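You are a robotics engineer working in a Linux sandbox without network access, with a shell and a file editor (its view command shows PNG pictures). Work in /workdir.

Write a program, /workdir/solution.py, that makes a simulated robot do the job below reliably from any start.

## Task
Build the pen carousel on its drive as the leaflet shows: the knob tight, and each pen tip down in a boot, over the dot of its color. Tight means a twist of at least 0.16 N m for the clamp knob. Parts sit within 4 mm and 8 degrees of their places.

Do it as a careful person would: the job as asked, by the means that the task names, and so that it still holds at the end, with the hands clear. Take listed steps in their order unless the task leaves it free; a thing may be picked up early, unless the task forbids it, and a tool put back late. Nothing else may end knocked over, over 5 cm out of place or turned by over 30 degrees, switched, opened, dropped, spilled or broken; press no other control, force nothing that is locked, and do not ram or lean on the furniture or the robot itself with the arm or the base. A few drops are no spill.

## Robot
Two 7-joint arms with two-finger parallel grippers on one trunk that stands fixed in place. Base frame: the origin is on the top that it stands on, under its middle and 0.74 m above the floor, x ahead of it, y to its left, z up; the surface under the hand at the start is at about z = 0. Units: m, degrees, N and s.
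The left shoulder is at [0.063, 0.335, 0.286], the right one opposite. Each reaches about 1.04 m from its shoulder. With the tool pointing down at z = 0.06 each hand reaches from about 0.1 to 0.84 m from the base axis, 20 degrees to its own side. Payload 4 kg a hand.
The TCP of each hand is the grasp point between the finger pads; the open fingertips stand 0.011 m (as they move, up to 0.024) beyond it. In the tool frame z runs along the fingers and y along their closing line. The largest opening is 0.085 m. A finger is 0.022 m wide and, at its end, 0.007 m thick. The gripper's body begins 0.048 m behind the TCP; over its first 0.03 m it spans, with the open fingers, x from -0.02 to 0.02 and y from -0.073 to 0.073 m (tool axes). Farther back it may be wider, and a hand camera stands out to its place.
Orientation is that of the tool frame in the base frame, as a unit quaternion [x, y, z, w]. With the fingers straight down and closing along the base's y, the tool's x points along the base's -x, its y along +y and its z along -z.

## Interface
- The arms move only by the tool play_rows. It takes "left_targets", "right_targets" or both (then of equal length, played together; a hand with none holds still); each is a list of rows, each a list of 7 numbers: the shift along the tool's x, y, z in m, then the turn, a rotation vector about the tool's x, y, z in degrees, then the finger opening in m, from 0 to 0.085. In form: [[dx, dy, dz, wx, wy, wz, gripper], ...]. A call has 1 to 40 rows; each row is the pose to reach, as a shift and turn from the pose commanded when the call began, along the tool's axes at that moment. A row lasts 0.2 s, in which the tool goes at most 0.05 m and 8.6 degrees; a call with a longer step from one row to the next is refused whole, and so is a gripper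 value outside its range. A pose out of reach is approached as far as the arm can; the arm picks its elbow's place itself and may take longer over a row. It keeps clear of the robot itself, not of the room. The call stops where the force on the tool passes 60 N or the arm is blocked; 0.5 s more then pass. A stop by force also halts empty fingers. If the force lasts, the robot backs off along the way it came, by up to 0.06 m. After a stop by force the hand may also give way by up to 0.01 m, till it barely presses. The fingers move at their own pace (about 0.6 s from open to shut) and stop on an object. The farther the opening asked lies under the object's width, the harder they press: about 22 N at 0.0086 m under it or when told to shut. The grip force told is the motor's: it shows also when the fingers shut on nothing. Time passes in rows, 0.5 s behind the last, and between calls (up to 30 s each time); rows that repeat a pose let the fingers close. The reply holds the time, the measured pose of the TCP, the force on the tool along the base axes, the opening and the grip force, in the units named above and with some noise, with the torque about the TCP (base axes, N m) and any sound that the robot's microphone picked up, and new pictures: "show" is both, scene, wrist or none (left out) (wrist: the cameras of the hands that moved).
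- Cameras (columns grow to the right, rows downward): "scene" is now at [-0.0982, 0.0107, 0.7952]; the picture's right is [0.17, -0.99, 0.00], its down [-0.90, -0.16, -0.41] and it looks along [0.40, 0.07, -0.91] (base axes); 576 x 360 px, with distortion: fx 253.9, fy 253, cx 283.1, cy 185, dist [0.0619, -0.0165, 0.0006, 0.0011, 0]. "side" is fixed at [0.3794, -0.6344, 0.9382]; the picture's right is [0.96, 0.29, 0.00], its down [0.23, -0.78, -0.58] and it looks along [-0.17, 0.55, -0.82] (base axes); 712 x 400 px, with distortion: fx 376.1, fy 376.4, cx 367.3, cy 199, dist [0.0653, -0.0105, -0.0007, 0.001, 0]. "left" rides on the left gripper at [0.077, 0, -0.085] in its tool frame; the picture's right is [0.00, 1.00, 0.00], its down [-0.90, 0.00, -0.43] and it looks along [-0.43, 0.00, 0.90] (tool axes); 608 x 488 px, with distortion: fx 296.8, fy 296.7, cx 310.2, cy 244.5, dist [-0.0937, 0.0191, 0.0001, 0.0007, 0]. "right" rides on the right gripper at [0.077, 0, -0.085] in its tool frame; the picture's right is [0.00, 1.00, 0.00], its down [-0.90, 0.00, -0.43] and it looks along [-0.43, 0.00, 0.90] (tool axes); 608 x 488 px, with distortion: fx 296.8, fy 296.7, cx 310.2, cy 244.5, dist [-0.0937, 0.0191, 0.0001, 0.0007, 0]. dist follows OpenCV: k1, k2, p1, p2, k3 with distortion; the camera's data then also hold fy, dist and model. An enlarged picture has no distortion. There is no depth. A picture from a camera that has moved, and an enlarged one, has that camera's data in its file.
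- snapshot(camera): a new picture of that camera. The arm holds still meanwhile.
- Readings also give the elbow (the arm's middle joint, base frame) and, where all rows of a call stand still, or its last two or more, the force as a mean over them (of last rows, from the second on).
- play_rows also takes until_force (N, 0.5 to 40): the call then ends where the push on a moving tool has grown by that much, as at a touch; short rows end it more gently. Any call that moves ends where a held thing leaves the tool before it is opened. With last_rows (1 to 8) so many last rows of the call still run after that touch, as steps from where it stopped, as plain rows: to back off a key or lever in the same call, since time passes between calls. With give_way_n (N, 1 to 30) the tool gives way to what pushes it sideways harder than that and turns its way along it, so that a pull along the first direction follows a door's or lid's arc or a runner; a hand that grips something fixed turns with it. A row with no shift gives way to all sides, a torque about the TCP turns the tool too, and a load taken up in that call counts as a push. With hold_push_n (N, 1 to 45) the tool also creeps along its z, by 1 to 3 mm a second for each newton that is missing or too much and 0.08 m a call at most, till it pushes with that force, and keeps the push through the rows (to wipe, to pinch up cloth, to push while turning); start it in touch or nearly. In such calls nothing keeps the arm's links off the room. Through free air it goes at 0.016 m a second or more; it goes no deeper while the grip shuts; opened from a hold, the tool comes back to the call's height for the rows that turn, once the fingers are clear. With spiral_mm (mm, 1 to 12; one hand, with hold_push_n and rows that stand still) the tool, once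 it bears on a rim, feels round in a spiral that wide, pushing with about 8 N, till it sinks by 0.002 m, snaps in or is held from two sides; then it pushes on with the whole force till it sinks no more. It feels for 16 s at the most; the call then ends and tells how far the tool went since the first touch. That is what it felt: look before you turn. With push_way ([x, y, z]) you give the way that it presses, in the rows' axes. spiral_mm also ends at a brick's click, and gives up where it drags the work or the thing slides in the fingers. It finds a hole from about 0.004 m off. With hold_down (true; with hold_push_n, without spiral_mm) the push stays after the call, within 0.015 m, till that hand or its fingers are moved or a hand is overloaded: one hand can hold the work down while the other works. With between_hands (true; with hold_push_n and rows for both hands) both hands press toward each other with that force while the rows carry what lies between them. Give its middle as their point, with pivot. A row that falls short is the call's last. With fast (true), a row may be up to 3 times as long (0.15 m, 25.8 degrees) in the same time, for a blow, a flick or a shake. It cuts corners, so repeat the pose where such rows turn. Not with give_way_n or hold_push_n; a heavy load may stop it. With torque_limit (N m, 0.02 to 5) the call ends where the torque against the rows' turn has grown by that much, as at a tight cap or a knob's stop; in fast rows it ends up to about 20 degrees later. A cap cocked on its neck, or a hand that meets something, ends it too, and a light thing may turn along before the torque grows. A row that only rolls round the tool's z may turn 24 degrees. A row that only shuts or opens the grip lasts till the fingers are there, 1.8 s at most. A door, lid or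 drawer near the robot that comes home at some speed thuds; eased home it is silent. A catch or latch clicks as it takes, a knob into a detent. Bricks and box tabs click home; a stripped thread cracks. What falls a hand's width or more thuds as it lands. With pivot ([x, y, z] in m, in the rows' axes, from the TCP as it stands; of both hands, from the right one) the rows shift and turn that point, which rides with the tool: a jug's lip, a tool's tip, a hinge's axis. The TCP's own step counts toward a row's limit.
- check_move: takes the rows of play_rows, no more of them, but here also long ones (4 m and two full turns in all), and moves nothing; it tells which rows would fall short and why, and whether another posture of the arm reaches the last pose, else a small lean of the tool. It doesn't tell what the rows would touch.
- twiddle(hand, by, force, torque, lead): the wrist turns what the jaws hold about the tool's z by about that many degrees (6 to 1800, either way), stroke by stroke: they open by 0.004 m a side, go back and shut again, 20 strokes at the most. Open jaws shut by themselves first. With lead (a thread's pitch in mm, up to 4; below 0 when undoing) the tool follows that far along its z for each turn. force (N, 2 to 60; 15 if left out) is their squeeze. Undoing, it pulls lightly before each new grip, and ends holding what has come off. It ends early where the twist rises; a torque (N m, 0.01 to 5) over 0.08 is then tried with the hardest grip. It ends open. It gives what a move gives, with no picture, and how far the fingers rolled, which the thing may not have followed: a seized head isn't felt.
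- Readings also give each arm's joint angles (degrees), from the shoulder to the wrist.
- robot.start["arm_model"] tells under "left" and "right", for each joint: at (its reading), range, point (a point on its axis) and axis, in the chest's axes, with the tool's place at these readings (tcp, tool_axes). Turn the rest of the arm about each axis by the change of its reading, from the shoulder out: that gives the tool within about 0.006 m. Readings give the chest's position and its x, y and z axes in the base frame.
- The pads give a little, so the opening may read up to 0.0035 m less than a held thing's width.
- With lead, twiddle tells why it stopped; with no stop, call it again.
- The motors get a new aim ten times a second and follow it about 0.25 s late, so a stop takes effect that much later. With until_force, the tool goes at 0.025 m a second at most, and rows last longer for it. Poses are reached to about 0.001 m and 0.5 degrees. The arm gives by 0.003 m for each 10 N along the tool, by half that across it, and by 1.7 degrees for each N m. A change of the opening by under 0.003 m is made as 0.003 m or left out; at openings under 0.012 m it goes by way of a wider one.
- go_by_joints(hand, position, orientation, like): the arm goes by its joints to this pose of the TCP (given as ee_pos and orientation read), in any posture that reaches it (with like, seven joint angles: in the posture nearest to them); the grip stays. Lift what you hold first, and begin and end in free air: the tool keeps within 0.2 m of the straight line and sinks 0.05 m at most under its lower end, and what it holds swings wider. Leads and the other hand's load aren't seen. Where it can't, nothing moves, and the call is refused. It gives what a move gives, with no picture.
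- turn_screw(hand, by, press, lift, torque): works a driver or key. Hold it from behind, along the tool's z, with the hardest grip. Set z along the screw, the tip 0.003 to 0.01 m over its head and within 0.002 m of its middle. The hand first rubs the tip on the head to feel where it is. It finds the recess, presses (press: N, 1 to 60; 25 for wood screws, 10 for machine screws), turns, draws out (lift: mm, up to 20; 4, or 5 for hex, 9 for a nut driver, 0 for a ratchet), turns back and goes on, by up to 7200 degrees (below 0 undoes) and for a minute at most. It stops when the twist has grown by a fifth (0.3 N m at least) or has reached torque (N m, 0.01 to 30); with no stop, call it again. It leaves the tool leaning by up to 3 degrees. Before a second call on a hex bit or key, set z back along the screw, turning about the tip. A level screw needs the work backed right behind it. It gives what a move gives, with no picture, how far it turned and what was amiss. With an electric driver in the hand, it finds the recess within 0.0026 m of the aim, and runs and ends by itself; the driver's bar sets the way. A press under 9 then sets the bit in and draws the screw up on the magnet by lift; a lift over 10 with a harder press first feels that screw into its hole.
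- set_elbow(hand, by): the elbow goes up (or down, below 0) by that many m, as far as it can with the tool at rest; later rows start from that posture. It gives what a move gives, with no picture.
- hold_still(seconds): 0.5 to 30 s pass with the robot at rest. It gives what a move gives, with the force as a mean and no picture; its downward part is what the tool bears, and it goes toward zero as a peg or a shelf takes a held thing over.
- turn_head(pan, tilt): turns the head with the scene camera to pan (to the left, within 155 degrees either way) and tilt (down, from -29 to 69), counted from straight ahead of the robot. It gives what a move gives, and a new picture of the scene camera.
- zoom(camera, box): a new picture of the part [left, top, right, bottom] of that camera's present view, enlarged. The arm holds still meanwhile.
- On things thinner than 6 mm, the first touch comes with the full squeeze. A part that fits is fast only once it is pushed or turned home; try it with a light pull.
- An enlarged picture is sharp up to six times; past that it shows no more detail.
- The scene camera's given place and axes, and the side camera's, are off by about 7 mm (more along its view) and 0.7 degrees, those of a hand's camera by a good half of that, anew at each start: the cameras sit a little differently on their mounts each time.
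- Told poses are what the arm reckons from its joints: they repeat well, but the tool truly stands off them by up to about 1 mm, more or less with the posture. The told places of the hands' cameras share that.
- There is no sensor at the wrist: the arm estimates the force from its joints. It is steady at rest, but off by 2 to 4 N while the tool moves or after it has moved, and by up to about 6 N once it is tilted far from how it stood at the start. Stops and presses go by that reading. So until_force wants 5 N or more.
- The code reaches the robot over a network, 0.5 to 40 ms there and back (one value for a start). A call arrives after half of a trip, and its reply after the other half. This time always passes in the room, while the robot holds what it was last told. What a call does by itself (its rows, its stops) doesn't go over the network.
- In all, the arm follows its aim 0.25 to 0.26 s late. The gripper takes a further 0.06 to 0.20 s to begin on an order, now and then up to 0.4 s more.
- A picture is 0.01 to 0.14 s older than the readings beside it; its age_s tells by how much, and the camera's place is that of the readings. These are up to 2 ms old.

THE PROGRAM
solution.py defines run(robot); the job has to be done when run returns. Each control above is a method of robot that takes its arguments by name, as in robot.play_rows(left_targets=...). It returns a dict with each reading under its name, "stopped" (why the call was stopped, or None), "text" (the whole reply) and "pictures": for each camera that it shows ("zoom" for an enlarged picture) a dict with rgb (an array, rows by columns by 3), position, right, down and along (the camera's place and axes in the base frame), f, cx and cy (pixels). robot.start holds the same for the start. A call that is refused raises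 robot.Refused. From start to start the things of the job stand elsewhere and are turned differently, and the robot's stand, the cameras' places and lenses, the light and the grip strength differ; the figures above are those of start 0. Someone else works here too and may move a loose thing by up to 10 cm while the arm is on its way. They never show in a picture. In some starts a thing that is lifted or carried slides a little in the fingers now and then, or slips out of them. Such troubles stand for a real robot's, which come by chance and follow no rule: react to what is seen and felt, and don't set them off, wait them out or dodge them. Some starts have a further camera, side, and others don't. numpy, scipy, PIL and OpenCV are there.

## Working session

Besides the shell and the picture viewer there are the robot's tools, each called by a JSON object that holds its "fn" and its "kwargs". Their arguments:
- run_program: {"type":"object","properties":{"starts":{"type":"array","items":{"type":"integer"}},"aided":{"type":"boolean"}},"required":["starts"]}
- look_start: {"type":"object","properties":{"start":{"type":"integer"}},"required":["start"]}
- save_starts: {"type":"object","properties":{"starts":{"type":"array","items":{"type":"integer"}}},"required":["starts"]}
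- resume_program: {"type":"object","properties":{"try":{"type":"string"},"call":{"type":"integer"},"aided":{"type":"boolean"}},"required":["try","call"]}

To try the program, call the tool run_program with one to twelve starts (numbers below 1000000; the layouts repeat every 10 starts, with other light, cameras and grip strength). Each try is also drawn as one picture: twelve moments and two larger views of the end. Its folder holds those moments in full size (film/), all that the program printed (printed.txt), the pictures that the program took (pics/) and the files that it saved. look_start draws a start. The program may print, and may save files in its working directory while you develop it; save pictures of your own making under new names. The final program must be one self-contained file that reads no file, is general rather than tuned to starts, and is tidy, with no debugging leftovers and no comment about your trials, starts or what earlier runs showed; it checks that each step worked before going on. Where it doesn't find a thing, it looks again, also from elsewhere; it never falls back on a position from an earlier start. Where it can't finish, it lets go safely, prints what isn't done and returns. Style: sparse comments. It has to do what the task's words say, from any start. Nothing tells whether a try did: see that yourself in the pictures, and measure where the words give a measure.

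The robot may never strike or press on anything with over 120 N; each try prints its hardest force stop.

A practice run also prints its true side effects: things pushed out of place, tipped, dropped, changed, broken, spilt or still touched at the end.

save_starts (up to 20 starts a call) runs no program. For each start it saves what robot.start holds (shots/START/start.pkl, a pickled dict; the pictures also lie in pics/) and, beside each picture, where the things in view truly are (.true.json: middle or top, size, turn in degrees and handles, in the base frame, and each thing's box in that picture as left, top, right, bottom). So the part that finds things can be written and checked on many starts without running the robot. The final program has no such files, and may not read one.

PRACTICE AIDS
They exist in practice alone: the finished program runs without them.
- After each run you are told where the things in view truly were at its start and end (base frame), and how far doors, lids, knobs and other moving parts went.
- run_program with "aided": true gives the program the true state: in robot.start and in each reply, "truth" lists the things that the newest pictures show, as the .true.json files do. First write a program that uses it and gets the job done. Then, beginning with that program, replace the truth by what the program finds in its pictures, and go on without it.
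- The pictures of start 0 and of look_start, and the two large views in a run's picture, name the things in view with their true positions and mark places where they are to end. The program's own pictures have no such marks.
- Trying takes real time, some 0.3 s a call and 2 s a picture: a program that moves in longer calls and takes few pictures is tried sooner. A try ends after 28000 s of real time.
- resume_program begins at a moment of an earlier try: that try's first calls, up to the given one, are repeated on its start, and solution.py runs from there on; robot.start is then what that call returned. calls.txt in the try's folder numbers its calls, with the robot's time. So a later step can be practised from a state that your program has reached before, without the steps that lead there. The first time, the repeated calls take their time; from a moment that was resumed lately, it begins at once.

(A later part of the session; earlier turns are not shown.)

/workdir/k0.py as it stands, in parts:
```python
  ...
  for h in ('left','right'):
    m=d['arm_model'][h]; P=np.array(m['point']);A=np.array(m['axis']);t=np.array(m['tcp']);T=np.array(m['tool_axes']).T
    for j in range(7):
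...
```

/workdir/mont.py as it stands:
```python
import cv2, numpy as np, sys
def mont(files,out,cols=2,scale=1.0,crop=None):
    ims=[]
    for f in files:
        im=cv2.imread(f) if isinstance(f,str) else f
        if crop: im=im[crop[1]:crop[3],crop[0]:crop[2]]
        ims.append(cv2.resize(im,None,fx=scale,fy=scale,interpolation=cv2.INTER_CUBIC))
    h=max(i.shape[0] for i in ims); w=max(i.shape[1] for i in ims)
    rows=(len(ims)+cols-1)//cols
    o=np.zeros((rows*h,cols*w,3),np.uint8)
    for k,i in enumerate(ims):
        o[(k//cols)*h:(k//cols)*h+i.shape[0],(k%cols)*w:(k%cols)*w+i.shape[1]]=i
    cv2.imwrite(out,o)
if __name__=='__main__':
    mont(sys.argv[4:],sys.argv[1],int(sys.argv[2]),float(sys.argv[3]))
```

```bash
cd /workdir && mkdir -p src && cat > src/a_geom.py <<'E'
import math

import cv2
import numpy as np
from scipy import ndimage
from scipy.optimize import least_squares, linear_sum_assignment
from scipy.spatial.transform import Rotation

UP = np.array([0.0, 0.0, 1.0])


def rot(axis, degrees):
    """Rotation matrices about one axis; degrees may be an array."""
    a = np.radians(np.asarray(degrees, float))
    i = "xyz".index(axis)
    j, k = (i + 1) % 3, (i + 2) % 3
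    m = np.zeros(a.shape + (3, 3))
    m[..., i, i] = 1
    m[..., j, j] = m[..., k, k] = np.cos(a)
    m[..., k, j] = np.sin(a)
    m[..., j, k] = -np.sin(a)
    return m


def tool_axes(azimuth, tilt=0.0, roll=0.0):
    """Fingers down, camera side toward azimuth; a tilt below 0 swings the fingertips that way."""
    return rot("z", azimuth) @ rot("x", roll) @ rot("y", tilt) @ np.diag([1.0, -1.0, -1.0])


def heading(degrees):
    a = np.radians(np.asarray(degrees, float))
    return np.stack([np.cos(a), np.sin(a), np.zeros_like(a)], -1)


def bearing(v):
    return np.degrees(np.arctan2(v[..., 1], v[..., 0]))


def wrap(degrees, period=360.0):
    return (degrees + period / 2) % period - period / 2


def unit(v):
    return v / np.maximum(np.linalg.norm(v, axis=-1, keepdims=True), 1e-12)


def at_height(p, z):
    return np.array([p[0], p[1], z], float)


def apart(a, b):
    return float(np.hypot(a[0] - b[0], a[1] - b[1]))


class Kinematics:
    """The arm as a ball joint, an elbow and a ball joint."""

    def __init__(self, model, chest):
        points, axes = np.array(model["point"]), np.array(model["axis"])
        tcp, frame = np.array(model["tcp"]), np.array(model["tool_axes"]).T
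        for j, angle in enumerate(model["at"]):
            back = Rotation.from_rotvec(-axes[j] * angle, degrees=True).as_matrix()
            points[j + 1:] = (points[j + 1:] - points[j]) @ back.T + points[j]
            axes[j + 1:] = axes[j + 1:] @ back.T
            tcp, frame = back @ (tcp - points[j]) + points[j], back @ frame
        self.sign = np.sign(axes.sum(1))
        self.shoulder = np.array([points[0, 0], points[0, 1], points[1, 2]]) + chest
        self.length = np.diff([points[1, 2], points[3, 2], points[5, 2], tcp[2]])
        self.frame = np.round(frame)
        self.range = np.array(model["range"])

    def forward(self, q):
        """Elbow, wrist, TCP and tool axes."""
        a = q * self.sign
        m = rot("z", a[..., 0]) @ rot("y", a[..., 1]) @ rot("z", a[..., 2])
        elbow = self.shoulder + m[..., 2] * self.length[0]
        m = m @ rot("y", a[..., 3])
        wrist = elbow + m[..., 2] * self.length[1]
        m = m @ rot("z", a[..., 4]) @ rot("y", a[..., 5]) @ rot("z", a[..., 6])
        return elbow, wrist, wrist + m[..., 2] * self.length[2], m @ self.frame

    def inverse(self, p, axes, swivel):
        """Joint angles with the elbow that far from its highest place, and their room to the limits."""
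        upper, fore, hand = self.length
        reach = p - hand * axes[..., 2] - self.shoulder
        far = np.linalg.norm(reach, axis=-1, keepdims=True)
        way = reach / far
        along = (upper ** 2 - fore ** 2 + far ** 2) / (2 * far)
        out = np.sqrt(np.maximum(upper ** 2 - along ** 2, 1e-8))
        top = unit(UP - way * way[..., 2:])
        s = np.radians(np.asarray(swivel, float))[..., None]
        elbow = along * way + out * (np.cos(s) * top + np.sin(s) * np.cross(way, top))
        z, lower = unit(elbow), unit(reach - elbow)
        y = unit(np.cross(z, lower))
        m = np.stack([np.cross(y, z), y, z], -1)
        bend = np.degrees(np.arccos(np.clip((z * lower).sum(-1), -1, 1))) * (along < upper)[..., 0]
        rest = np.swapaxes(m @ rot("y", bend), -1, -2) @ axes @ self.frame.T
        a1, a2, a3 = self.ball(m, 2)
        a5, a6, a7 = self.ball(rest, 0)
        q = np.stack([a1, a2, a3, bend, a5, a6, a7], -1) * self.sign
        return q, np.minimum(q - self.range[:, 0], self.range[:, 1] - q)

    @staticmethod
    def ball(m, least):
        """The z-y-z angles of m, on the branch with the angle of that index within 90 degrees."""
        a = np.degrees([np.arctan2(m[..., 1, 2], m[..., 0, 2]), np.arccos(np.clip(m[..., 2, 2], -1, 1)),
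                        np.arctan2(m[..., 2, 1], -m[..., 2, 0])])
        return np.where(np.abs(a[least]) > 90, [wrap(a[0] + 180), -a[1], wrap(a[2] + 180)], a)
E
cat > dev.py <<'E'
import pickle
np.set_printoptions(precision=4,suppress=True,linewidth=200)
CAM=np.array([0.077,0,-0.085]); ALONG=np.array([-0.43,0,0.9028])
LOG=[]
ori=tool_axes
class Hand:
    def __init__(s,robot,name):
        s.r=robot; s.n=name; s.read(robot.start); s.g=min(0.085,robot.start[name+'_width'])
        st=robot.start if 'arm_model' in robot.start else pickle.load(open('/workdir/shots/0/start.pkl','rb'))
        s.k=Kinematics(st['arm_model'][name],np.array(st['chest position']))
    def read(s,o):
        s.o=o; s.p=np.array(o[s.n+'_ee_pos'],float); s.R=Rotation.from_quat(o[s.n+'_orientation']).as_matrix(); s.q=np.array(o[s.n+'_joint angles']); s.e=np.array(o[s.n+'_elbow'])
        return o
    def rows(s,p,R,g=None,step=0.04,turn=8.0):
        g=s.g if g is None else g
        d=s.R.T@(np.array(p)-s.p); w=Rotation.from_matrix(s.R.T@R).as_rotvec(degrees=True)
        n=max(1,int(math.ceil(np.linalg.norm(d)/step)),int(math.ceil(np.linalg.norm(w)/turn)))
        return [[*map(float,d*k/n),*map(float,w*k/n),g] for k in range(1,n+1)]
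    def go(s,p,R=None,g=None,step=0.04,turn=8.0,hold=0,**kw):
        R=s.R if R is None else R
        rows=s.rows(p,R,g,step,turn); rows+= [rows[-1]]*hold
        t=s.o['clock']
        o=s.read(s.r.play_rows(**{s.n+'_targets':rows},**kw))
        if g is not None: s.g=g
        s.say(p,R,len(rows),t)
        return o
    def grip(s,g):
        s.g=g; t=s.o['clock']; p,R=s.p,s.R
        s.read(s.r.play_rows(**{s.n+'_targets':[[0,0,0,0,0,0,g]]})); s.say(p,R,1,t)
    def say(s,p,R,n,t):
        o=s.o
        extra=[l for l in o['text'].split('\n') if not l.startswith(('clock','left_','right_','chest','head')) and 'joints allow' not in l]
        print(s.n[0],n,'t %.1f'%(o['clock']-t),s.p,'e',np.round((s.p-p)*1e3,1),np.round(Rotation.from_matrix(s.R@R.T).as_rotvec(degrees=True),1),'q',s.q.round(),'F',o[s.n+'_ft_force'],'w',o[s.n+'_width'],o[s.n+'_finger_force'],*extra)
    def joints(s,p,R,sw=0):
        t=s.o['clock']; p=np.array(p,float)
        like,room=s.k.inverse(p,R,sw)
        try: s.read(s.r.go_by_joints(hand=s.n,position=[float(x) for x in p],orientation=[float(x) for x in Rotation.from_matrix(R).as_quat()],like=[float(x) for x in like]))
        except s.r.Refused as e: print('REFUSED',p,like.round(),e); return False
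        s.say(p,R,0,t); print('      like',like.round())
        return True
    def look(s,t,R,dist,up=12.0,sw=0):
        d=R@(rot('y',up)@ALONG)
        return s.joints(np.array(t)-d*dist-R@CAM,R,sw)
    def zoom(s,t,half,tag=''):
        c=s.p+s.R@CAM; al=s.R@ALONG; rt=s.R[:,1]; dn=np.cross(al,rt); v=np.array(t)-c
        z=v@al; u=310.2+296.8*(v@rt)/z; w=244.5+296.8*(v@dn)/z; h=296.8*half/z
        s.box([int(max(0,u-h*1.246)),int(max(0,w-h)),int(min(608,u+h*1.246)),int(min(488,w+h))],tag)
    def box(s,box,tag=''):
        o=s.r.zoom(camera=s.n,box=box); LOG.append((tag,s.n,s.p,s.R,o['pictures']['zoom'],o.get('truth')))
    def snap(s,tag=''):
        o=s.r.snapshot(camera=s.n); LOG.append((tag,s.n,s.p,s.R,o['pictures'][s.n],o.get('truth')))
def dump(): pickle.dump(LOG,open('log.pkl','wb'))
E
cat > t1.py <<'E'
def run(robot):
    L=Hand(robot,'left'); R=Hand(robot,'right')
    L.joints([0.39,0.31,0.42],ori(0))
    for y,xs in ((-0.15,(0.2,0.32,0.44)),(-0.39,(0.44,0.34,0.24))):
        for x in xs:
            R.joints([x,y,0.33],ori(0)); R.box([124,0,484,290],'s')
    R.joints([0.3,-0.05,0.3],ori(0,30)); R.snap('post')
    R.joints([0.3,-0.05,0.4],ori(0,60)); R.snap('post')
    R.joints([0.31,-0.58,0.4],ori(-45))
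    for y,xs in ((0.29,(0.44,0.34,0.24)),(0.08,(0.2,0.32,0.44))):
        for x in xs:
            L.joints([x,y,0.33],ori(0)); L.box([124,0,484,290],'s')
    t=[0.405,0.199,0.012]
    L.look(t,ori(0),0.2); L.zoom(t,0.06,'wheel')
    L.look(t,ori(0,25),0.22); L.zoom(t,0.06,'wheel')
    L.look(t,ori(-90,-20),0.2); L.zoom(t,0.06,'wheel')
    L.joints([0.3,0.25,0.15],ori(0)); L.box([160,200,460,440],'fing')
    for g in (0.04,0.02,0.0):
        L.grip(g); L.box([220,220,400,365],'fing')
    L.joints([0.46,0.30,0.06],ori(0))
    L.go([0.46,0.30,0.015],step=0.002,until_force=6)
    L.go([0.46,0.30,0.06])
    L.grip(0.04)
    L.go([0.46,0.30,0.015],step=0.002,until_force=6)
    L.go([0.46,0.30,0.06])
    dump()
E
cat src/a_geom.py dev.py t1.py > solution.py
```

```text
(no output)
```

{"fn": "run_program", "kwargs": {"starts": [3], "aided": true}}

```text
start 3: the program ran to its end; ended at 84 s after 50 calls; force stops 0; side effects: none; picture: runs/006_start3/film.png
truly, at the start (base frame, m): carousel wheel middle [0.405, 0.199, 0.012], turned 120.0 degrees; rubber boot middle [0.205, -0.071, 0.01], turned -69.0 degrees; rubber boot middle [0.301, 0.347, 0.01], turned 62.0 degrees; rubber boot middle [0.361, 0.085, 0.01], turned -155.0 degrees; rubber boot middle [0.199, 0.152, 0.01], turned 98.0 degrees; rubber boot middle [0.177, 0.023, 0.01], turned 50.0 degrees; rubber boot middle [0.522, -0.124, 0.01], turned 162.0 degrees; rubber boot middle [0.406, 0.086, 0.01], turned 79.0 degrees; rubber boot middle [0.175, -0.034, 0.01], turned 33.0 degrees; spacer sleeve middle [0.17, -0.339, 0.009], turned -120.0 degrees; pen guide middle [0.464, -0.334, 0.01], turned 136.0 degrees; black plotter pen middle [0.475, -0.042, 0.008], turned 96.0 degrees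; red plotter pen middle [0.358, -0.173, 0.008], turned -1.0 degrees; green plotter pen middle [0.322, -0.387, 0.008], turned 129.0 degrees; blue plotter pen middle [0.134, -0.126, 0.008], turned 174.0 degrees; purple plotter pen middle [0.21, -0.416, 0.008], turned 90.0 degrees
truly, at the end (base frame, m): carousel wheel middle [0.405, 0.199, 0.012], turned 120.0 degrees; rubber boot middle [0.205, -0.071, 0.01], turned -69.0 degrees; rubber boot middle [0.301, 0.347, 0.01], turned 62.0 degrees; rubber boot middle [0.361, 0.085, 0.01], turned -155.0 degrees; rubber boot middle [0.199, 0.152, 0.01], turned 98.0 degrees; rubber boot middle [0.177, 0.023, 0.01], turned 50.0 degrees; rubber boot middle [0.522, -0.124, 0.01], turned 162.0 degrees; rubber boot middle [0.406, 0.086, 0.01], turned 79.0 degrees; rubber boot middle [0.175, -0.034, 0.01], turned 33.0 degrees; spacer sleeve middle [0.17, -0.339, 0.009], turned -120.0 degrees; pen guide middle [0.464, -0.334, 0.01], turned 136.0 degrees; black plotter pen middle [0.475, -0.042, 0.008], turned 96.0 degrees; red plotter pen middle [0.358, -0.173, 0.008], turned -1.0 degrees; green plotter pen middle [0.322, -0.387, 0.008], turned 129.0 degrees; blue plotter pen middle [0.134, -0.126, 0.008], turned 174.0 degrees; purple plotter pen middle [0.21, -0.416, 0.008], turned 90.0 degrees
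 [ 0.5 -0.2 -0.4] [ 0.   0.  -0.2] q [ 34.  20.   1.  78.  -0.  82. -33.] F [-0.9, 1.6, -0.4] w 0.0852 0.0
      like [ 33.  20.  -0.  78.   0.  82. -33.]
l 0 t 3.0 [0.3746 0.1991 0.1214] e [ 0.   0.1 -0.1] [ 0.  -0.1  0.2] q [ 24.  21.   2. 122.  -1.  38. -22.] F [-1.2, 0.7, 0.4] w 0.0852 0.1
      like [ 23.  21.  -0. 122.   0.  38. -23.]
l 0 t 2.7 [0.4361 0.1991 0.1398] e [-0.   0.1  0. ] [ 0.1  0.1 -0. ] q [ 14.  40.  -0.  86.  -6.  78. -12.] F [-2.1, 1.9, -1.0] w 0.0852 0.1
      like [ 14.  40.   0.  86.  -6.  78. -12.]
l 0 t 7.6 [0.4052 0.265  0.1044] e [ 0.2 -0.  -0.1] [-0.   0.2  0.2] q [ -7.  26.  -1. 123. -33.  38. 124.] F [-1.5, -0.5, -0.7] w 0.0852 0.1
      like [ -7.  26.  -0. 123. -33.  39. 124.]
l 0 t 7.9 [0.2997 0.2497 0.1495] e [-0.3 -0.3 -0.5] [-0.2  0.1 -0.3] q [ 22.   7.   4. 134.  -1.  39. -16.] F [-1.5, 0.2, -1.5] w 0.0852 0.1
      like [ 18.   7.   0. 133.   0.  39. -18.]
l 1 t 1.3 [0.2999 0.2504 0.1496] e [0.2 0.7 0.1] [ 0.3 -0.1  0.5] q [ 22.   7.   4. 134.  -1.  39. -17.] F [-1.4, 1.6, -0.3] w 0.0404 0.0
l 1 t 0.9 [0.2999 0.2504 0.1496] e [0. 0. 0.] [0. 0. 0.] q [ 22.   7.   4. 134.  -1.  39. -17.] F [-1.4, 1.6, -0.3] w 0.0204 0.2
l 1 t 1.0 [0.3001 0.2503 0.1505] e [ 0.2 -0.1  0.9] [0. 0. 0.] q [ 22.   7.   4. 133.  -1.  39. -17.] F [-1.2, 2.5, -1.6] w 0.0 34.8
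l 0 t 1.9 [0.4601 0.3    0.0597] e [ 0.1  0.  -0.3] [0.1 0.1 0.1] q [  5.  34.   1. 114.  -1.  32.  -3.] F [-1.9, 1.0, -0.5] w 0.0 34.7
      like [  4.  34.   0. 114.   0.  32.  -4.]
l 23 t 4.7 [0.4601 0.3002 0.0237] e [0.1 0.2 8.7] [ 0.  -0.1 -0. ] q [  5.  38.   1. 115.  -1.  26.  -3.] F [-0.7, 0.3, 0.9] w 0.0 34.8 stopped in row 21 (left hand): the force on the tool changed by as much as was asked; the commanded pose now lies on the row's line, as far along as the tool got
l 1 t 0.7 [0.4599 0.2999 0.0605] e [-0.1 -0.1  0.5] [ 0.  -0.1 -0. ] q [  5.  34.   1. 114.  -1.  32.  -4.] F [-1.3, 0.9, 0.2] w 0.0 35.4
l 1 t 1.2 [0.4598 0.2998 0.0594] e [-0.1 -0.1 -1.1] [0. 0. 0.] q [  5.  34.   1. 114.  -1.  32.  -4.] F [-0.6, 0.7, 0.0] w 0.04 0.1
l 23 t 4.9 [0.4601 0.2996 0.0223] e [ 0.1 -0.4  7.3] [-0.   0.1  0. ] q [  5.  39.   1. 115.  -1.  26.  -3.] F [-1.3, 1.2, 0.3] w 0.04 0.1 stopped in row 22 (left hand): the force on the tool changed by as much as was asked; the commanded pose now lies on the row's line, as far along as the tool got
l 1 t 0.8 [0.4604 0.3009 0.0604] e [0.4 0.9 0.4] [ 0.  -0.2 -0. ] q [  5.  34.   1. 114.  -1.  32.  -3.] F [-1.5, 1.4, -0.5] w 0.04 0.1
```

```bash
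cd /workdir; grep -v like runs/006_start3/printed.txt | cut -c1-150 | head -18; python3 -c "
import pickle,cv2
from mont import mont
L=pickle.load(open('runs/006_start3/log.pkl','rb'))
g=lambda t:[l[4]['rgb'][:,:,::-1] for l in L if l[0]==t]
mont(g('s'),'v/a.png',4,0.6)
mont(g('post')+g('wheel')+g('fing'),'v/b.png',3,0.8)
"
```

```text
l 0 t 8.5 [0.3901 0.3096 0.42  ] e [ 0.1 -0.4  0. ] [ 0.  -0.2 -0.2] q [-0.  2. -4. 83.  0. 94. -3.] F [-1.2, 0.4, -0.9] w 0.0852 0.1
r 0 t 18.9 [ 0.1999 -0.1501  0.3302] e [-0.1 -0.1  0.2] [0. 0. 0.] q [ 48. -11.  -3. 112.  -1.  79. -51.] F [0.0, 0.7, -2.1] w 0.0852 0.0
r 0 t 1.5 [ 0.3202 -0.1501  0.3297] e [ 0.2 -0.1 -0.3] [0.  0.2 0. ] q [ 40.   1.   6. 101.  -0.  78. -34.] F [-1.0, -0.5, -1.3] w 0.0852 0.0
r 0 t 1.5 [ 0.4403 -0.1499  0.3298] e [ 0.3  0.1 -0.2] [0.  0.2 0. ] q [ 26.  15.   1.  84.  -0.  81. -25.] F [-0.8, -1.5, -1.1] w 0.0852 0.1
r 0 t 2.5 [ 0.4399 -0.3904  0.3299] e [-0.1 -0.4 -0.1] [0.1 0.  0. ] q [-8. 10.  2. 91. -0. 79. 10.] F [-1.3, -0.1, -1.4] w 0.0852 0.1
r 0 t 1.5 [ 0.34   -0.39    0.3303] e [0.  0.  0.3] [0.1 0.  0. ] q [-10.  -3.   2. 105.   0.  78.  12.] F [-1.4, 0.0, -0.7] w 0.0852 0.1
r 0 t 1.3 [ 0.2403 -0.3904  0.33  ] e [ 0.3 -0.4  0. ] [ 0.1 -0.1 -0.1] q [-19. -17.   0. 116.   0.  81.  19.] F [0.3, 1.3, -0.8] w 0.0852 0.1
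r 0 t 3.4 [ 0.2998 -0.0493  0.3003] e [-0.2  0.7  0.3] [-0.1  0.1 -0.1] q [ 34.  26.  -1.  82. -17.  97. -34.] F [-1.4, -1.7, -0.6] w 0.0852 0.1
REFUSED [ 0.3  -0.05  0.4 ] [ 29.  40.  -0.  60. -34. 131. -39.] it found no way there; nothing moved
r 0 t 4.2 [ 0.3097 -0.5799  0.4002] e [-0.3  0.1  0.2] [-0.1 -0.2 -0. ] q [-39.   5.   7.  84.  -1.  91.   1.] F [0.4, -0.7, -2.0] w 0.0852 0.0
l 0 t 27.8 [0.4397 0.2897 0.329 ] e [-0.3 -0.3 -1. ] [ 0.   0.  -0.3] q [ 5. 10. -1. 91.  0. 79. -6.] F [-1.7, 1.0, -1.1] w 0.0852 0.0
l 0 t 1.4 [0.3392 0.2898 0.3294] e [-0.8 -0.2 -0.6] [ 0.  -0.3 -0.2] q [  6.  -4.  -2. 106.  -0.  78.  -8.] F [-0.2, 0.1, -0.1] w 0.0852 0.0
l 0 t 1.3 [0.2393 0.2896 0.3296] e [-0.7 -0.4 -0.4] [ 0.  -0.3 -0.2] q [ 12. -18.  -0. 116.  -0.  81. -12.] F [-0.6, 0.8, 0.2] w 0.0852 0.0
l 0 t 3.2 [0.2001 0.0793 0.3305] e [ 0.1 -0.7  0.5] [ 0.  -0.2 -0.3] q [ 55.  -3.  -5. 105.  -0.  78. -60.] F [-1.7, 0.8, -0.3] w 0.0852 0.1
l 0 t 1.5 [0.3203 0.0804 0.3295] e [ 0.3  0.4 -0.5] [ 0.   0.  -0.3] q [ 46.   7.   2.  95.  -0.  78. -43.] F [-0.9, 0.6, -0.8] w 0.0852 0.0
l 0 t 1.5 [0.4405 0.0798 0.3296] e [ 0.5 -0.2 -0.4] [ 0.   0.  -0.2] q [ 34.  20.   1.  78.  -0.  82. -33.] F [-0.9, 1.6, -0.4] w 0.0852 0.0
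l 0 t 3.0 [0.3746 0.1991 0.1214] e [ 0.   0.1 -0.1] [ 0.  -0.1  0.2] q [ 24.  21.   2. 122.  -1.  38. -22.] F [-1.2, 0.7, 0.4] w 0.0852 0.1
l 0 t 2.7 [0.4361 0.1991 0.1398] e [-0.   0.1  0. ] [ 0.1  0.1 -0. ] q [ 14.  40.  -0.  86.  -6.  78. -12.] F [-2.1, 1.9, -1.0] w 0.0852 0.1
```

View /workdir/v/a.png

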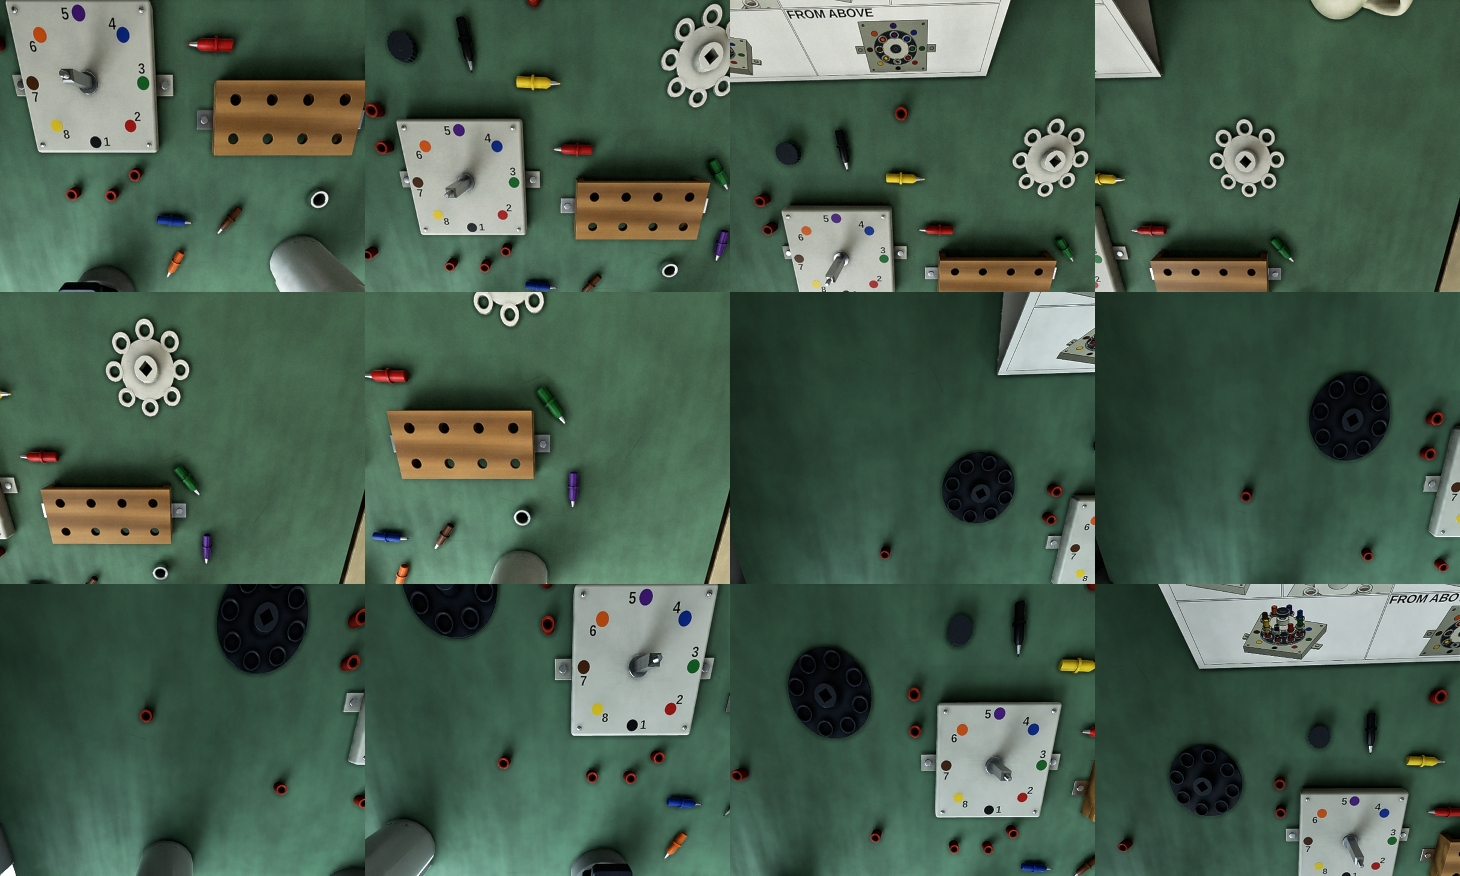

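View /workdir/v/b.png

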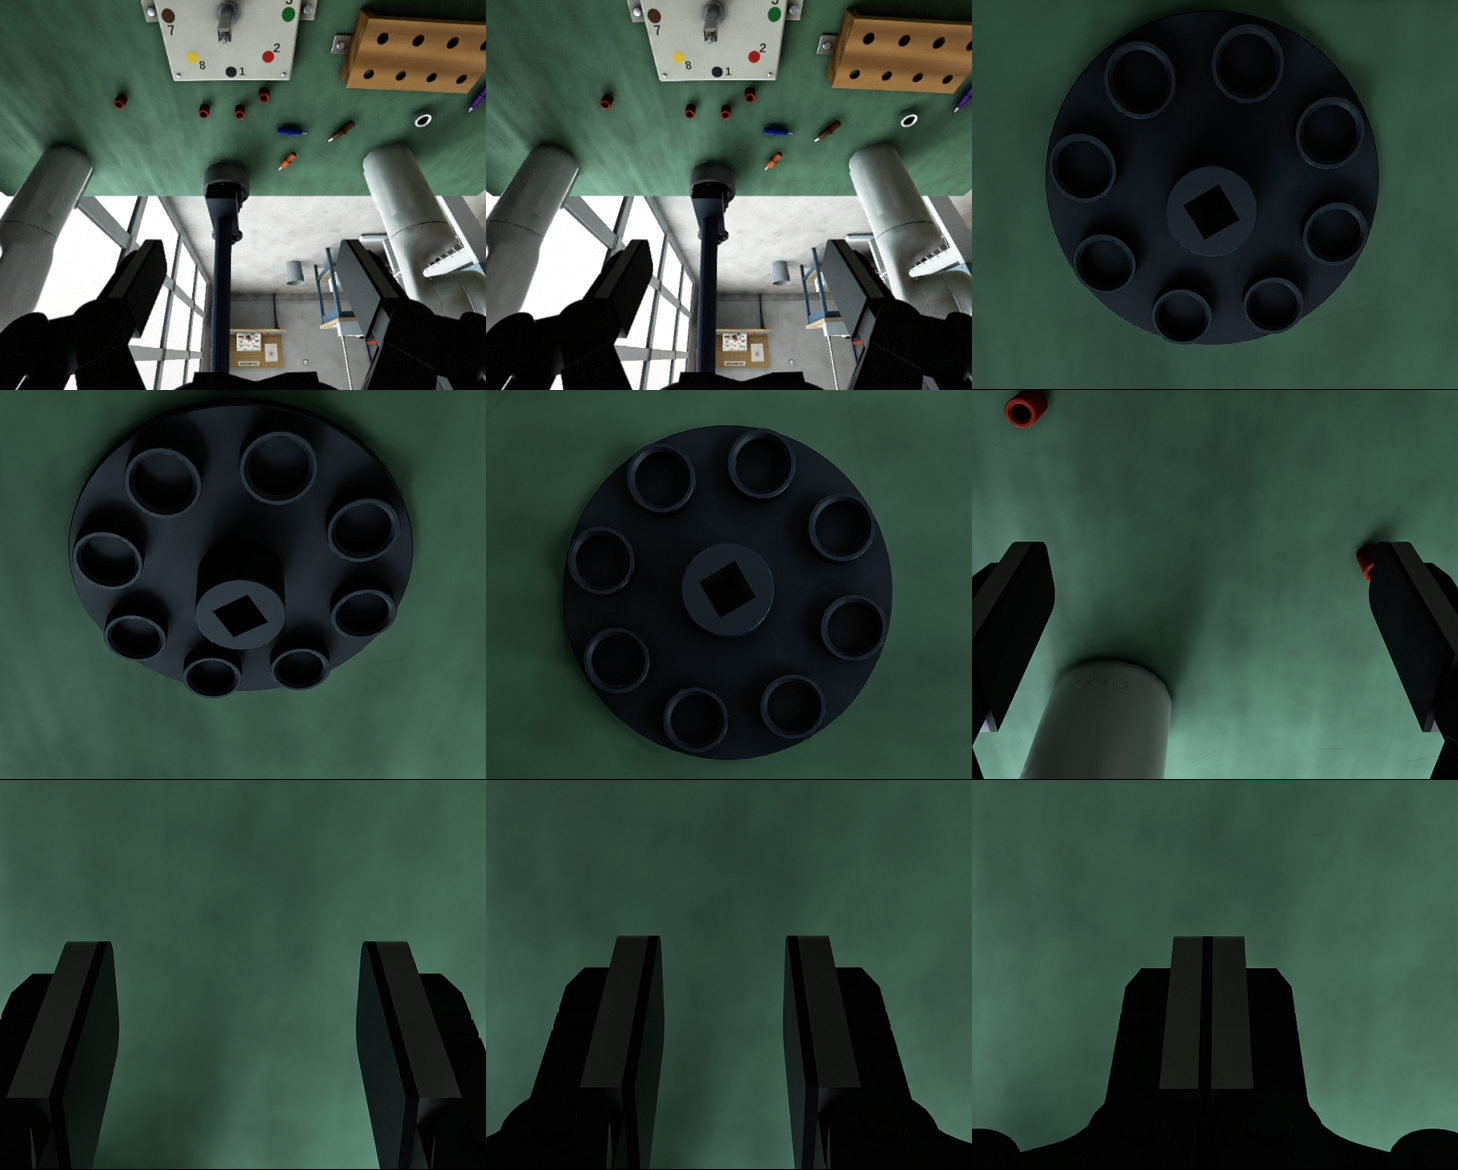

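```bash
cd /workdir
cat > t1.py <<'E'
def run(robot):
    L=Hand(robot,'left'); R=Hand(robot,'right')
    D=np.array([0.3167,-0.0248,0]); Z=np.array([0,0,1.])
    def pick(H,p,az,z,w,hov=0.12):
        p=np.array([p[0],p[1],0.]); H.joints(p+Z*hov,ori(az)); H.go(p+Z*(z+0.02),g=w); H.go(p+Z*z,step=0.01); H.grip(0); H.go(p+Z*0.16)
    def put(H,p,az,z0,z1,w,f=12,tag=''):
        H.joints(p+Z*0.16,ori(az)); H.go(p+Z*z0,ori(az)); H.box([200,180,420,356],tag); H.go(p+Z*z1,ori(az),step=0.005,until_force=f)
        o=robot.hold_still(seconds=0.5); H.read(o); print(tag,H.p,o[H.n+'_ft_force'])
        H.grip(w); H.go(H.p*[1,1,0]+Z*0.16); H.zoom(D+Z*0.04,0.07,tag)
    L.joints([0.39,0.31,0.42],ori(0))
    R.joints([0.31,-0.58,0.4],ori(-45))
    pick(L,[0.405,0.199],-60,0.033,0.04); put(L,D,-90,0.142,0.055,0.04,tag='wheel')
    for k,b in ((2,[0.199,0.152]),(3,[0.177,0.023])):
        pick(L,b,0,0.033,0.035); put(L,D+heading(45*k)*0.042,45*k-135 if 0 else wrap(45*k,180)-90*(k==2),0.085,0.06,0.024,f=15,tag='boot')
    L.joints([0.2,0.2,0.25],ori(-60))
    pick(L,[0.17,-0.339],-80,0.029,0.04,hov=0.14); put(L,D,-60,0.138,0.075,0.04,tag='sleeve')
    L.joints([0.39,0.31,0.42],ori(0))
    pick(R,[0.464,-0.334],46,0.033,0.04); put(R,D,90,0.142,0.095,0.04,tag='guide')
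    pick(R,[0.4735,0.0321],90,0.036,0.045)
    R.joints(D+Z*0.17,ori(45)); R.go(D+Z*0.145); R.box([200,180,420,356],'knob'); R.go(D+Z*0.12,step=0.002,until_force=6)
    for i in range(3):
        t=R.o['clock'];p=R.p
        o=R.read(robot.twiddle(hand='right',by=1800,force=15,torque=0.25,lead=1.0)); R.say(p,R.R,0,t)
        if 'rose' in o['text'] or 'twist' in o['text']: break
    R.box([200,180,420,356],'knob')
    R.go(R.p*[1,1,0]+Z*0.2,g=0.05); R.look(D+Z*0.07,ori(45,40),0.22); R.zoom(D+Z*0.07,0.06,'all')
    dump()
E
cat src/a_geom.py dev.py t1.py > solution.py; sed -i "s/; print('      like',like.round())//" dev.py solution.py
```

```text
(no output)
```

{"fn": "run_program", "kwargs": {"starts": [3], "aided": true}}

```text
start 3: the program ran to its end; ended at 326 s after 85 calls; force stops 0; side effects: none; picture: runs/007_start3/film.png
truly, at the start (base frame, m): carousel wheel middle [0.405, 0.199, 0.012], turned 120.0 degrees; rubber boot middle [0.205, -0.071, 0.01], turned -69.0 degrees; rubber boot middle [0.301, 0.347, 0.01], turned 62.0 degrees; rubber boot middle [0.361, 0.085, 0.01], turned -155.0 degrees; rubber boot middle [0.199, 0.152, 0.01], turned 98.0 degrees; rubber boot middle [0.177, 0.023, 0.01], turned 50.0 degrees; rubber boot middle [0.522, -0.124, 0.01], turned 162.0 degrees; rubber boot middle [0.406, 0.086, 0.01], turned 79.0 degrees; rubber boot middle [0.175, -0.034, 0.01], turned 33.0 degrees; spacer sleeve middle [0.17, -0.339, 0.009], turned -120.0 degrees; pen guide middle [0.464, -0.334, 0.01], turned 136.0 degrees; black plotter pen middle [0.475, -0.042, 0.008], turned 96.0 degrees; red plotter pen middle [0.358, -0.173, 0.008], turned -1.0 degrees; green plotter pen middle [0.322, -0.387, 0.008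], turned 129.0 degrees; blue plotter pen middle [0.134, -0.126, 0.008], turned 174.0 degrees; purple plotter pen middle [0.21, -0.416, 0.008], turned 90.0 degrees
truly, at the end (base frame, m): carousel wheel middle [0.316, -0.025, 0.041], turned 88.0 degrees; rubber boot middle [0.205, -0.071, 0.01], turned -69.0 degrees; rubber boot middle [0.301, 0.347, 0.01], turned 62.0 degrees; rubber boot middle [0.361, 0.085, 0.01], turned -155.0 degrees; rubber boot middle [0.318, 0.017, 0.043], turned -83.0 degrees; rubber boot middle [0.288, 0.006, 0.043], turned 3.0 degrees; rubber boot middle [0.522, -0.124, 0.01], turned 162.0 degrees; rubber boot middle [0.406, 0.086, 0.01], turned 79.0 degrees; rubber boot middle [0.175, -0.034, 0.01], turned 33.0 degrees; spacer sleeve middle [0.17, -0.339, 0.009], turned -120.0 degrees; pen guide middle [0.316, -0.025, 0.063], turned -180.0 degrees; black plotter pen middle [0.475, -0.042, 0.008], turned 96.0 degrees; red plotter pen middle [0.358, -0.173, 0.008], turned -1.0 degrees; green plotter pen middle [0.322, -0.387, 0.008], turned 129.0 degrees; blue plotter pen middle [0.134, -0.126, 0.008], turned 174.0 degrees; purple plotter pen middle [0.21, -0.416, 0.008], turned 90.0 degrees
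 0.028 42.5
guide [ 0.3165 -0.0246  0.0952] [-0.1, -0.6, -2.0]
r 1 t 1.1 [ 0.3165 -0.0246  0.0951] e [ 0.   0.  -0.1] [0. 0. 0.] q [ 48.  29.  -2. 113.   1.  38.  39.] F [-0.3, -0.6, -1.6] w 0.0404 0.1
r 2 t 1.1 [ 0.3164 -0.0247  0.1604] e [-0.1 -0.1  0.4] [ 0.1  0.1 -0. ] q [ 47.  22.  -3. 108.   1.  49.  39.] F [-2.0, -0.8, -2.1] w 0.0404 0.2
r 0 t 2.0 [0.4736 0.0316 0.1201] e [ 0.1 -0.5  0.1] [ 0.   0.3 -0.1] q [40. 42. -1. 79.  1. 58. 48.] F [-1.1, -2.0, -2.1] w 0.0404 0.2
r 2 t 0.9 [0.474  0.0334 0.0558] e [ 0.5  1.3 -0.2] [-0.2 -0.3 -0.1] q [40. 48. -1. 83.  1. 50. 48.] F [0.1, 1.2, -1.5] w 0.0456 0.1
r 2 t 0.9 [0.4731 0.0315 0.0365] e [-0.4 -0.6  0.5] [ 0.1  0.1 -0. ] q [40. 49. -2. 84.  2. 47. 48.] F [-0.7, -0.4, -0.6] w 0.0456 0.0
r 1 t 1.1 [0.4731 0.0316 0.0364] e [ 0.   0.1 -0.1] [ 0.1 -0.1 -0. ] q [40. 49. -2. 84.  2. 47. 48.] F [-0.7, 0.0, -0.9] w 0.0296 43.0
r 4 t 1.3 [0.4734 0.0315 0.1598] e [-0.1 -0.6 -0.2] [-0.1  0.1  0. ] q [40. 40. -3. 77.  2. 64. 48.] F [-0.5, 0.4, -1.4] w 0.0296 42.5
r 0 t 3.4 [ 0.3163 -0.025   0.1703] e [-0.4 -0.2  0.3] [ 0.  -0.1  0. ] q [ 50.  21.  -0. 108.   0.  51.  -5.] F [-2.2, -0.2, -1.7] w 0.0296 42.9
r 1 t 0.7 [ 0.3168 -0.0245  0.1443] e [ 0.1  0.3 -0.7] [0. 0. 0.] q [ 50.  24.  -0. 110.   0.  46.  -5.] F [0.9, 0.7, -1.4] w 0.0296 42.7
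r 13 t 2.1 [ 0.3165 -0.0246  0.133 ] e [-0.2  0.2 13. ] [-0.  -0.   0.1] q [ 50.  25.  -0. 110.   0.  44.  -5.] F [-0.4, -0.8, -0.1] w 0.0296 43.2 stopped in row 8 (right hand): the force on the tool changed by as much as was asked; the commanded pose now lies on the row's line, as far along as the tool got
r 0 t 64.9 [ 0.316  -0.025   0.1325] e [-0.5 -0.4 -0.5] [0. 0. 0.] q [  97.   45.   76.  112.  -49.   65. -176.] F [0.0, -1.6, -1.0] w 0.0448 0.0 fingers rolled: 940.0 strokes: 6
r 0 t 59.9 [ 0.3166 -0.0252  0.1319] e [ 0.6 -0.2 -0.6] [0. 0. 0.] q [  97.   44.   75.  112.  -48.   63. -175.] F [-2.1, -0.6, -2.2] w 0.0448 0.1 fingers rolled: 720.0 strokes: 5
r 0 t 52.4 [ 0.316  -0.0252  0.131 ] e [-0.6  0.  -0.9] [0. 0. 0.] q [ 79.  28.  40. 113. -26.  47. -94.] F [-0.6, -0.7, -0.9] w 0.0444 0.1 fingers rolled: 476.0 strokes: 5 stopped: the twist at the wrist rose to the torque asked for
r 2 t 0.9 [ 0.316  -0.0249  0.1999] e [ 0.   0.3 -0.1] [ 0.1 -0.1 -0. ] q [  83.   22.   44.  107.  -18.   58. -101.] F [-0.7, -0.4, -2.3] w 0.0504 0.2
r 0 t 5.6 [0.3619 0.0196 0.1855] e [ 0.5 -0.3  0.2] [ 0.  -0.  -0.2] q [ 48.  58.   1.  48.  -3. 114.  -3.] F [-0.1, -2.0, -0.5] w 0.0504 0.1
```

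```bash
cd /workdir; sed -e 's/q \[[^]]*\]//' -e 's/the commanded.*//' runs/007_start3/printed.txt | cut -c1-190 | grep -v "^. 0 t" | head -48; python3 -c "
import pickle,cv2
from mont import mont
L=pickle.load(open('runs/007_start3/log.pkl','rb'))
mont([l[4]['rgb'][:,:,::-1] for l in L],'v/a.png',4,0.62)
"
```

```text
l 2 t 1.4 [0.4042 0.1994 0.0523] e [-0.8  0.4 -0.7] [-0.  -0.  -0.2]  F [-0.9, 0.8, -0.4] w 0.0404 0.1
l 2 t 0.9 [0.4054 0.1992 0.0332] e [0.4 0.2 0.2] [0. 0. 0.]  F [-0.6, 1.5, 0.3] w 0.0404 0.0
l 1 t 0.9 [0.4053 0.1992 0.0333] e [-0.1  0.   0.1] [0. 0. 0.]  F [-0.9, 1.4, 0.8] w 0.028 42.4
l 4 t 1.5 [0.405  0.1991 0.1605] e [0.  0.1 0.5] [-0.   0.2  0.2]  F [-0.8, 0.8, -0.4] w 0.028 43.1
l 1 t 0.7 [ 0.3166 -0.0247  0.1417] e [-0.1  0.1 -0.3] [ 0.2 -0.1 -0. ]  F [-2.3, 1.2, -1.1] w 0.028 43.3
l 18 t 4.4 [ 0.316  -0.0247  0.0623] e [-0.7  0.1  7.3] [ 0.  -0.2 -0. ]  F [-3.2, -1.0, 0.0] w 0.028 42.7 stopped in row 18 (left hand): the force on the tool changed by as much as was aske
wheel [ 0.316  -0.0247  0.0623] [-2.9, -0.5, -0.4]
l 1 t 0.9 [ 0.3161 -0.0239  0.0623] e [0.1 0.8 0. ] [0. 0. 0.]  F [-3.3, 1.0, -0.9] w 0.0404 0.0
l 3 t 1.3 [ 0.3168 -0.0246  0.1603] e [ 0.7 -0.7  0.3] [-0.1  0.1 -0. ]  F [-0.2, 1.0, -0.7] w 0.0404 0.0
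l 2 t 3.4 [0.1983 0.1522 0.0529] e [-0.7  0.2 -0.1] [0.1 0.1 0. ]  F [-2.1, 2.0, -0.3] w 0.0356 0.1
l 2 t 1.5 [0.1991 0.1509 0.033 ] e [ 0.1 -1.1  0. ] [0.1 0.5 0.2]  F [-2.0, 0.8, -0.5] w 0.0356 0.0
l 1 t 1.9 [0.1992 0.1506 0.0332] e [ 0.1 -0.3  0.2] [ 0.1  0.  -0. ]  F [-1.9, 2.4, -0.7] w 0.0104 42.4
l 4 t 2.1 [0.1978 0.1534 0.1598] e [-1.2  1.4 -0.2] [-0.2 -0.3  0. ]  F [-1.7, 0.6, -0.1] w 0.0104 42.7
l 2 t 0.9 [0.316  0.0176 0.0852] e [-0.7  0.4  0.2] [-0.   0.1 -0.1]  F [-1.9, 1.3, -0.3] w 0.0104 42.7
l 6 t 1.9 [0.3168 0.0167 0.0693] e [ 0.1 -0.5  9.3] [-0.1 -0.2  0.5]  F [-2.3, 1.0, 0.2] w 0.0104 43.0 stopped in row 6 (left hand): the force on the tool changed by as much as was asked; 
boot [0.3169 0.0175 0.0696] [-2.5, -0.5, 0.1]
l 1 t 1.1 [0.3169 0.021  0.0692] e [ 0.   3.5 -0.4] [-0.1 -0.  -0. ]  F [-1.7, 6.5, 0.2] w 0.0236 0.0
l 3 t 1.1 [0.317  0.0172 0.1602] e [ 0.1 -3.8  0.2] [ 0.  -0.1  0. ]  F [-0.8, 0.7, -1.3] w 0.0244 0.0
l 2 t 0.9 [0.1763 0.023  0.0527] e [-0.7  0.  -0.3] [0.1 0.1 0. ]  F [-0.5, 0.9, -0.6] w 0.0356 0.1
l 2 t 0.9 [0.1774 0.0231 0.0335] e [0.4 0.1 0.5] [-0.1 -0.1 -0. ]  F [-0.3, 0.3, -0.7] w 0.0356 0.1
l 1 t 1.1 [0.1774 0.0231 0.0337] e [0.  0.  0.2] [0. 0. 0.]  F [-0.5, 0.5, -0.8] w 0.0104 42.6
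l 4 t 1.4 [0.1778 0.0231 0.1601] e [0.8 0.1 0.1] [-0.1 -0.  -0. ]  F [-0.9, 1.4, 0.2] w 0.0104 42.9
l 2 t 0.9 [0.2876 0.0046 0.0848] e [ 0.6 -0.3 -0.2] [-0.3 -0.  -0.2]  F [-1.2, 0.8, -0.8] w 0.0104 42.6
l 5 t 1.6 [0.2871 0.0042 0.0655] e [ 0.1 -0.7  5.5] [ 0.   0.  -0.2]  F [-2.3, 1.1, 10.2] w 0.0104 42.3
boot [0.287  0.0041 0.0655] [-2.6, 1.3, 10.9]
l 1 t 1.5 [0.2869 0.0043 0.0656] e [-0.1  0.2  0.1] [0. 0. 0.]  F [-1.8, 0.8, 0.3] w 0.0244 0.1
l 3 t 1.3 [0.2866 0.0051 0.1551] e [-0.3  0.8 -4.9] [0. 0. 0.]  F [-1.2, 0.5, -0.8] w 0.0244 0.1
REFUSED [ 0.17  -0.339  0.14 ] [81. 61.  0. 37.  0. 82. -1.] it found no way there; nothing moved
l 15 t 3.4 [ 0.1708 -0.2779  0.0695] e [ 0.8 61.1 20.5] [0.2 0.  0. ]  F [-0.7, 1.6, 0.0] w 0.0404 0.0 left hand out of reach, approached as far as the arm can: row 14 (row 14: the arm would
l 8 t 0.8 [ 0.1707 -0.2789  0.0694] e [ 0.7 60.1 40.4] [-0.2  0.1 -0. ]  F [-0.6, 1.1, -1.4] w 0.0404 0.0 left hand out of reach, approached as far as the arm can: row 1 (row 1: the arm woul
l 1 t 1.1 [ 0.1707 -0.2789  0.0693] e [ 0.   0.  -0.1] [ 0.  -0.2  0. ]  F [-0.6, 1.0, -1.4] w 0.0 29.7
l 3 t 0.7 [ 0.1704 -0.2851  0.0793] e [  0.4  53.9 -80.7] [0.2 0.  0. ]  F [-1.6, 0.8, 0.9] w 0.0 29.7 left hand out of reach, approached as far as the arm can: row 1 (row 1: the arm would m
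l 1 t 0.7 [ 0.3161 -0.0254  0.1379] e [-0.6 -0.6 -0.1] [ 0.1 -0.1 -0.1]  F [-2.0, 0.4, -0.5] w 0.0 30.1
l 13 t 1.6 [ 0.316  -0.0253  0.1253] e [-0.7 -0.5 50.3] [ 0.1 -0.1 -0.1]  F [-1.8, 1.4, 1.2] w 0.0 29.9 stopped in row 5 (left hand): the force on the tool changed by as much as was asked; 
sleeve [ 0.316  -0.0253  0.1253] [-1.6, 1.1, 0.2]
l 1 t 1.2 [ 0.316  -0.0253  0.1252] e [ 0.   0.  -0.1] [0. 0. 0.]  F [-1.4, 0.2, 0.4] w 0.04 0.0
l 1 t 0.7 [ 0.3159 -0.0254  0.1601] e [-0.1 -0.1  0.1] [-0.2 -0.  -0. ]  F [-1.0, 0.5, -0.5] w 0.04 0.1
r 2 t 1.4 [ 0.4642 -0.3342  0.0539] e [ 0.2 -0.2  0.9] [-0.1  0.2 -0.1]  F [0.0, 0.5, -1.9] w 0.0396 0.0
r 3 t 1.1 [ 0.4637 -0.3337  0.0328] e [-0.3  0.3 -0.2] [0. 0. 0.]  F [-0.2, -0.2, -0.1] w 0.0396 0.0
r 1 t 1.1 [ 0.4637 -0.3337  0.033 ] e [0.  0.  0.2] [0. 0. 0.]  F [-0.2, -0.2, 0.3] w 0.028 43.0
r 4 t 1.5 [ 0.4641 -0.3348  0.1602] e [ 0.1 -0.8  0.2] [0. 0. 0.]  F [-1.2, -0.3, -2.6] w 0.028 43.2
r 1 t 0.7 [ 0.3164 -0.0248  0.142 ] e [-0.3  0.   0. ] [-0.  -0.2  0.3]  F [-1.0, 1.0, -1.5] w 0.028 42.8
r 10 t 2.5 [ 0.3164 -0.0246  0.0947] e [-0.3  0.2 -0.3] [ 0.   0.3 -0.1]  F [-0.1, -0.4, -2.0] w 0.028 42.5
guide [ 0.3165 -0.0246  0.0952] [-0.1, -0.6, -2.0]
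r 1 t 1.1 [ 0.3165 -0.0246  0.0951] e [ 0.   0.  -0.1] [0. 0. 0.]  F [-0.3, -0.6, -1.6] w 0.0404 0.1
r 2 t 1.1 [ 0.3164 -0.0247  0.1604] e [-0.1 -0.1  0.4] [ 0.1  0.1 -0. ]  F [-2.0, -0.8, -2.1] w 0.0404 0.2
r 2 t 0.9 [0.474  0.0334 0.0558] e [ 0.5  1.3 -0.2] [-0.2 -0.3 -0.1]  F [0.1, 1.2, -1.5] w 0.0456 0.1
r 2 t 0.9 [0.4731 0.0315 0.0365] e [-0.4 -0.6  0.5] [ 0.1  0.1 -0. ]  F [-0.7, -0.4, -0.6] w 0.0456 0.0
```

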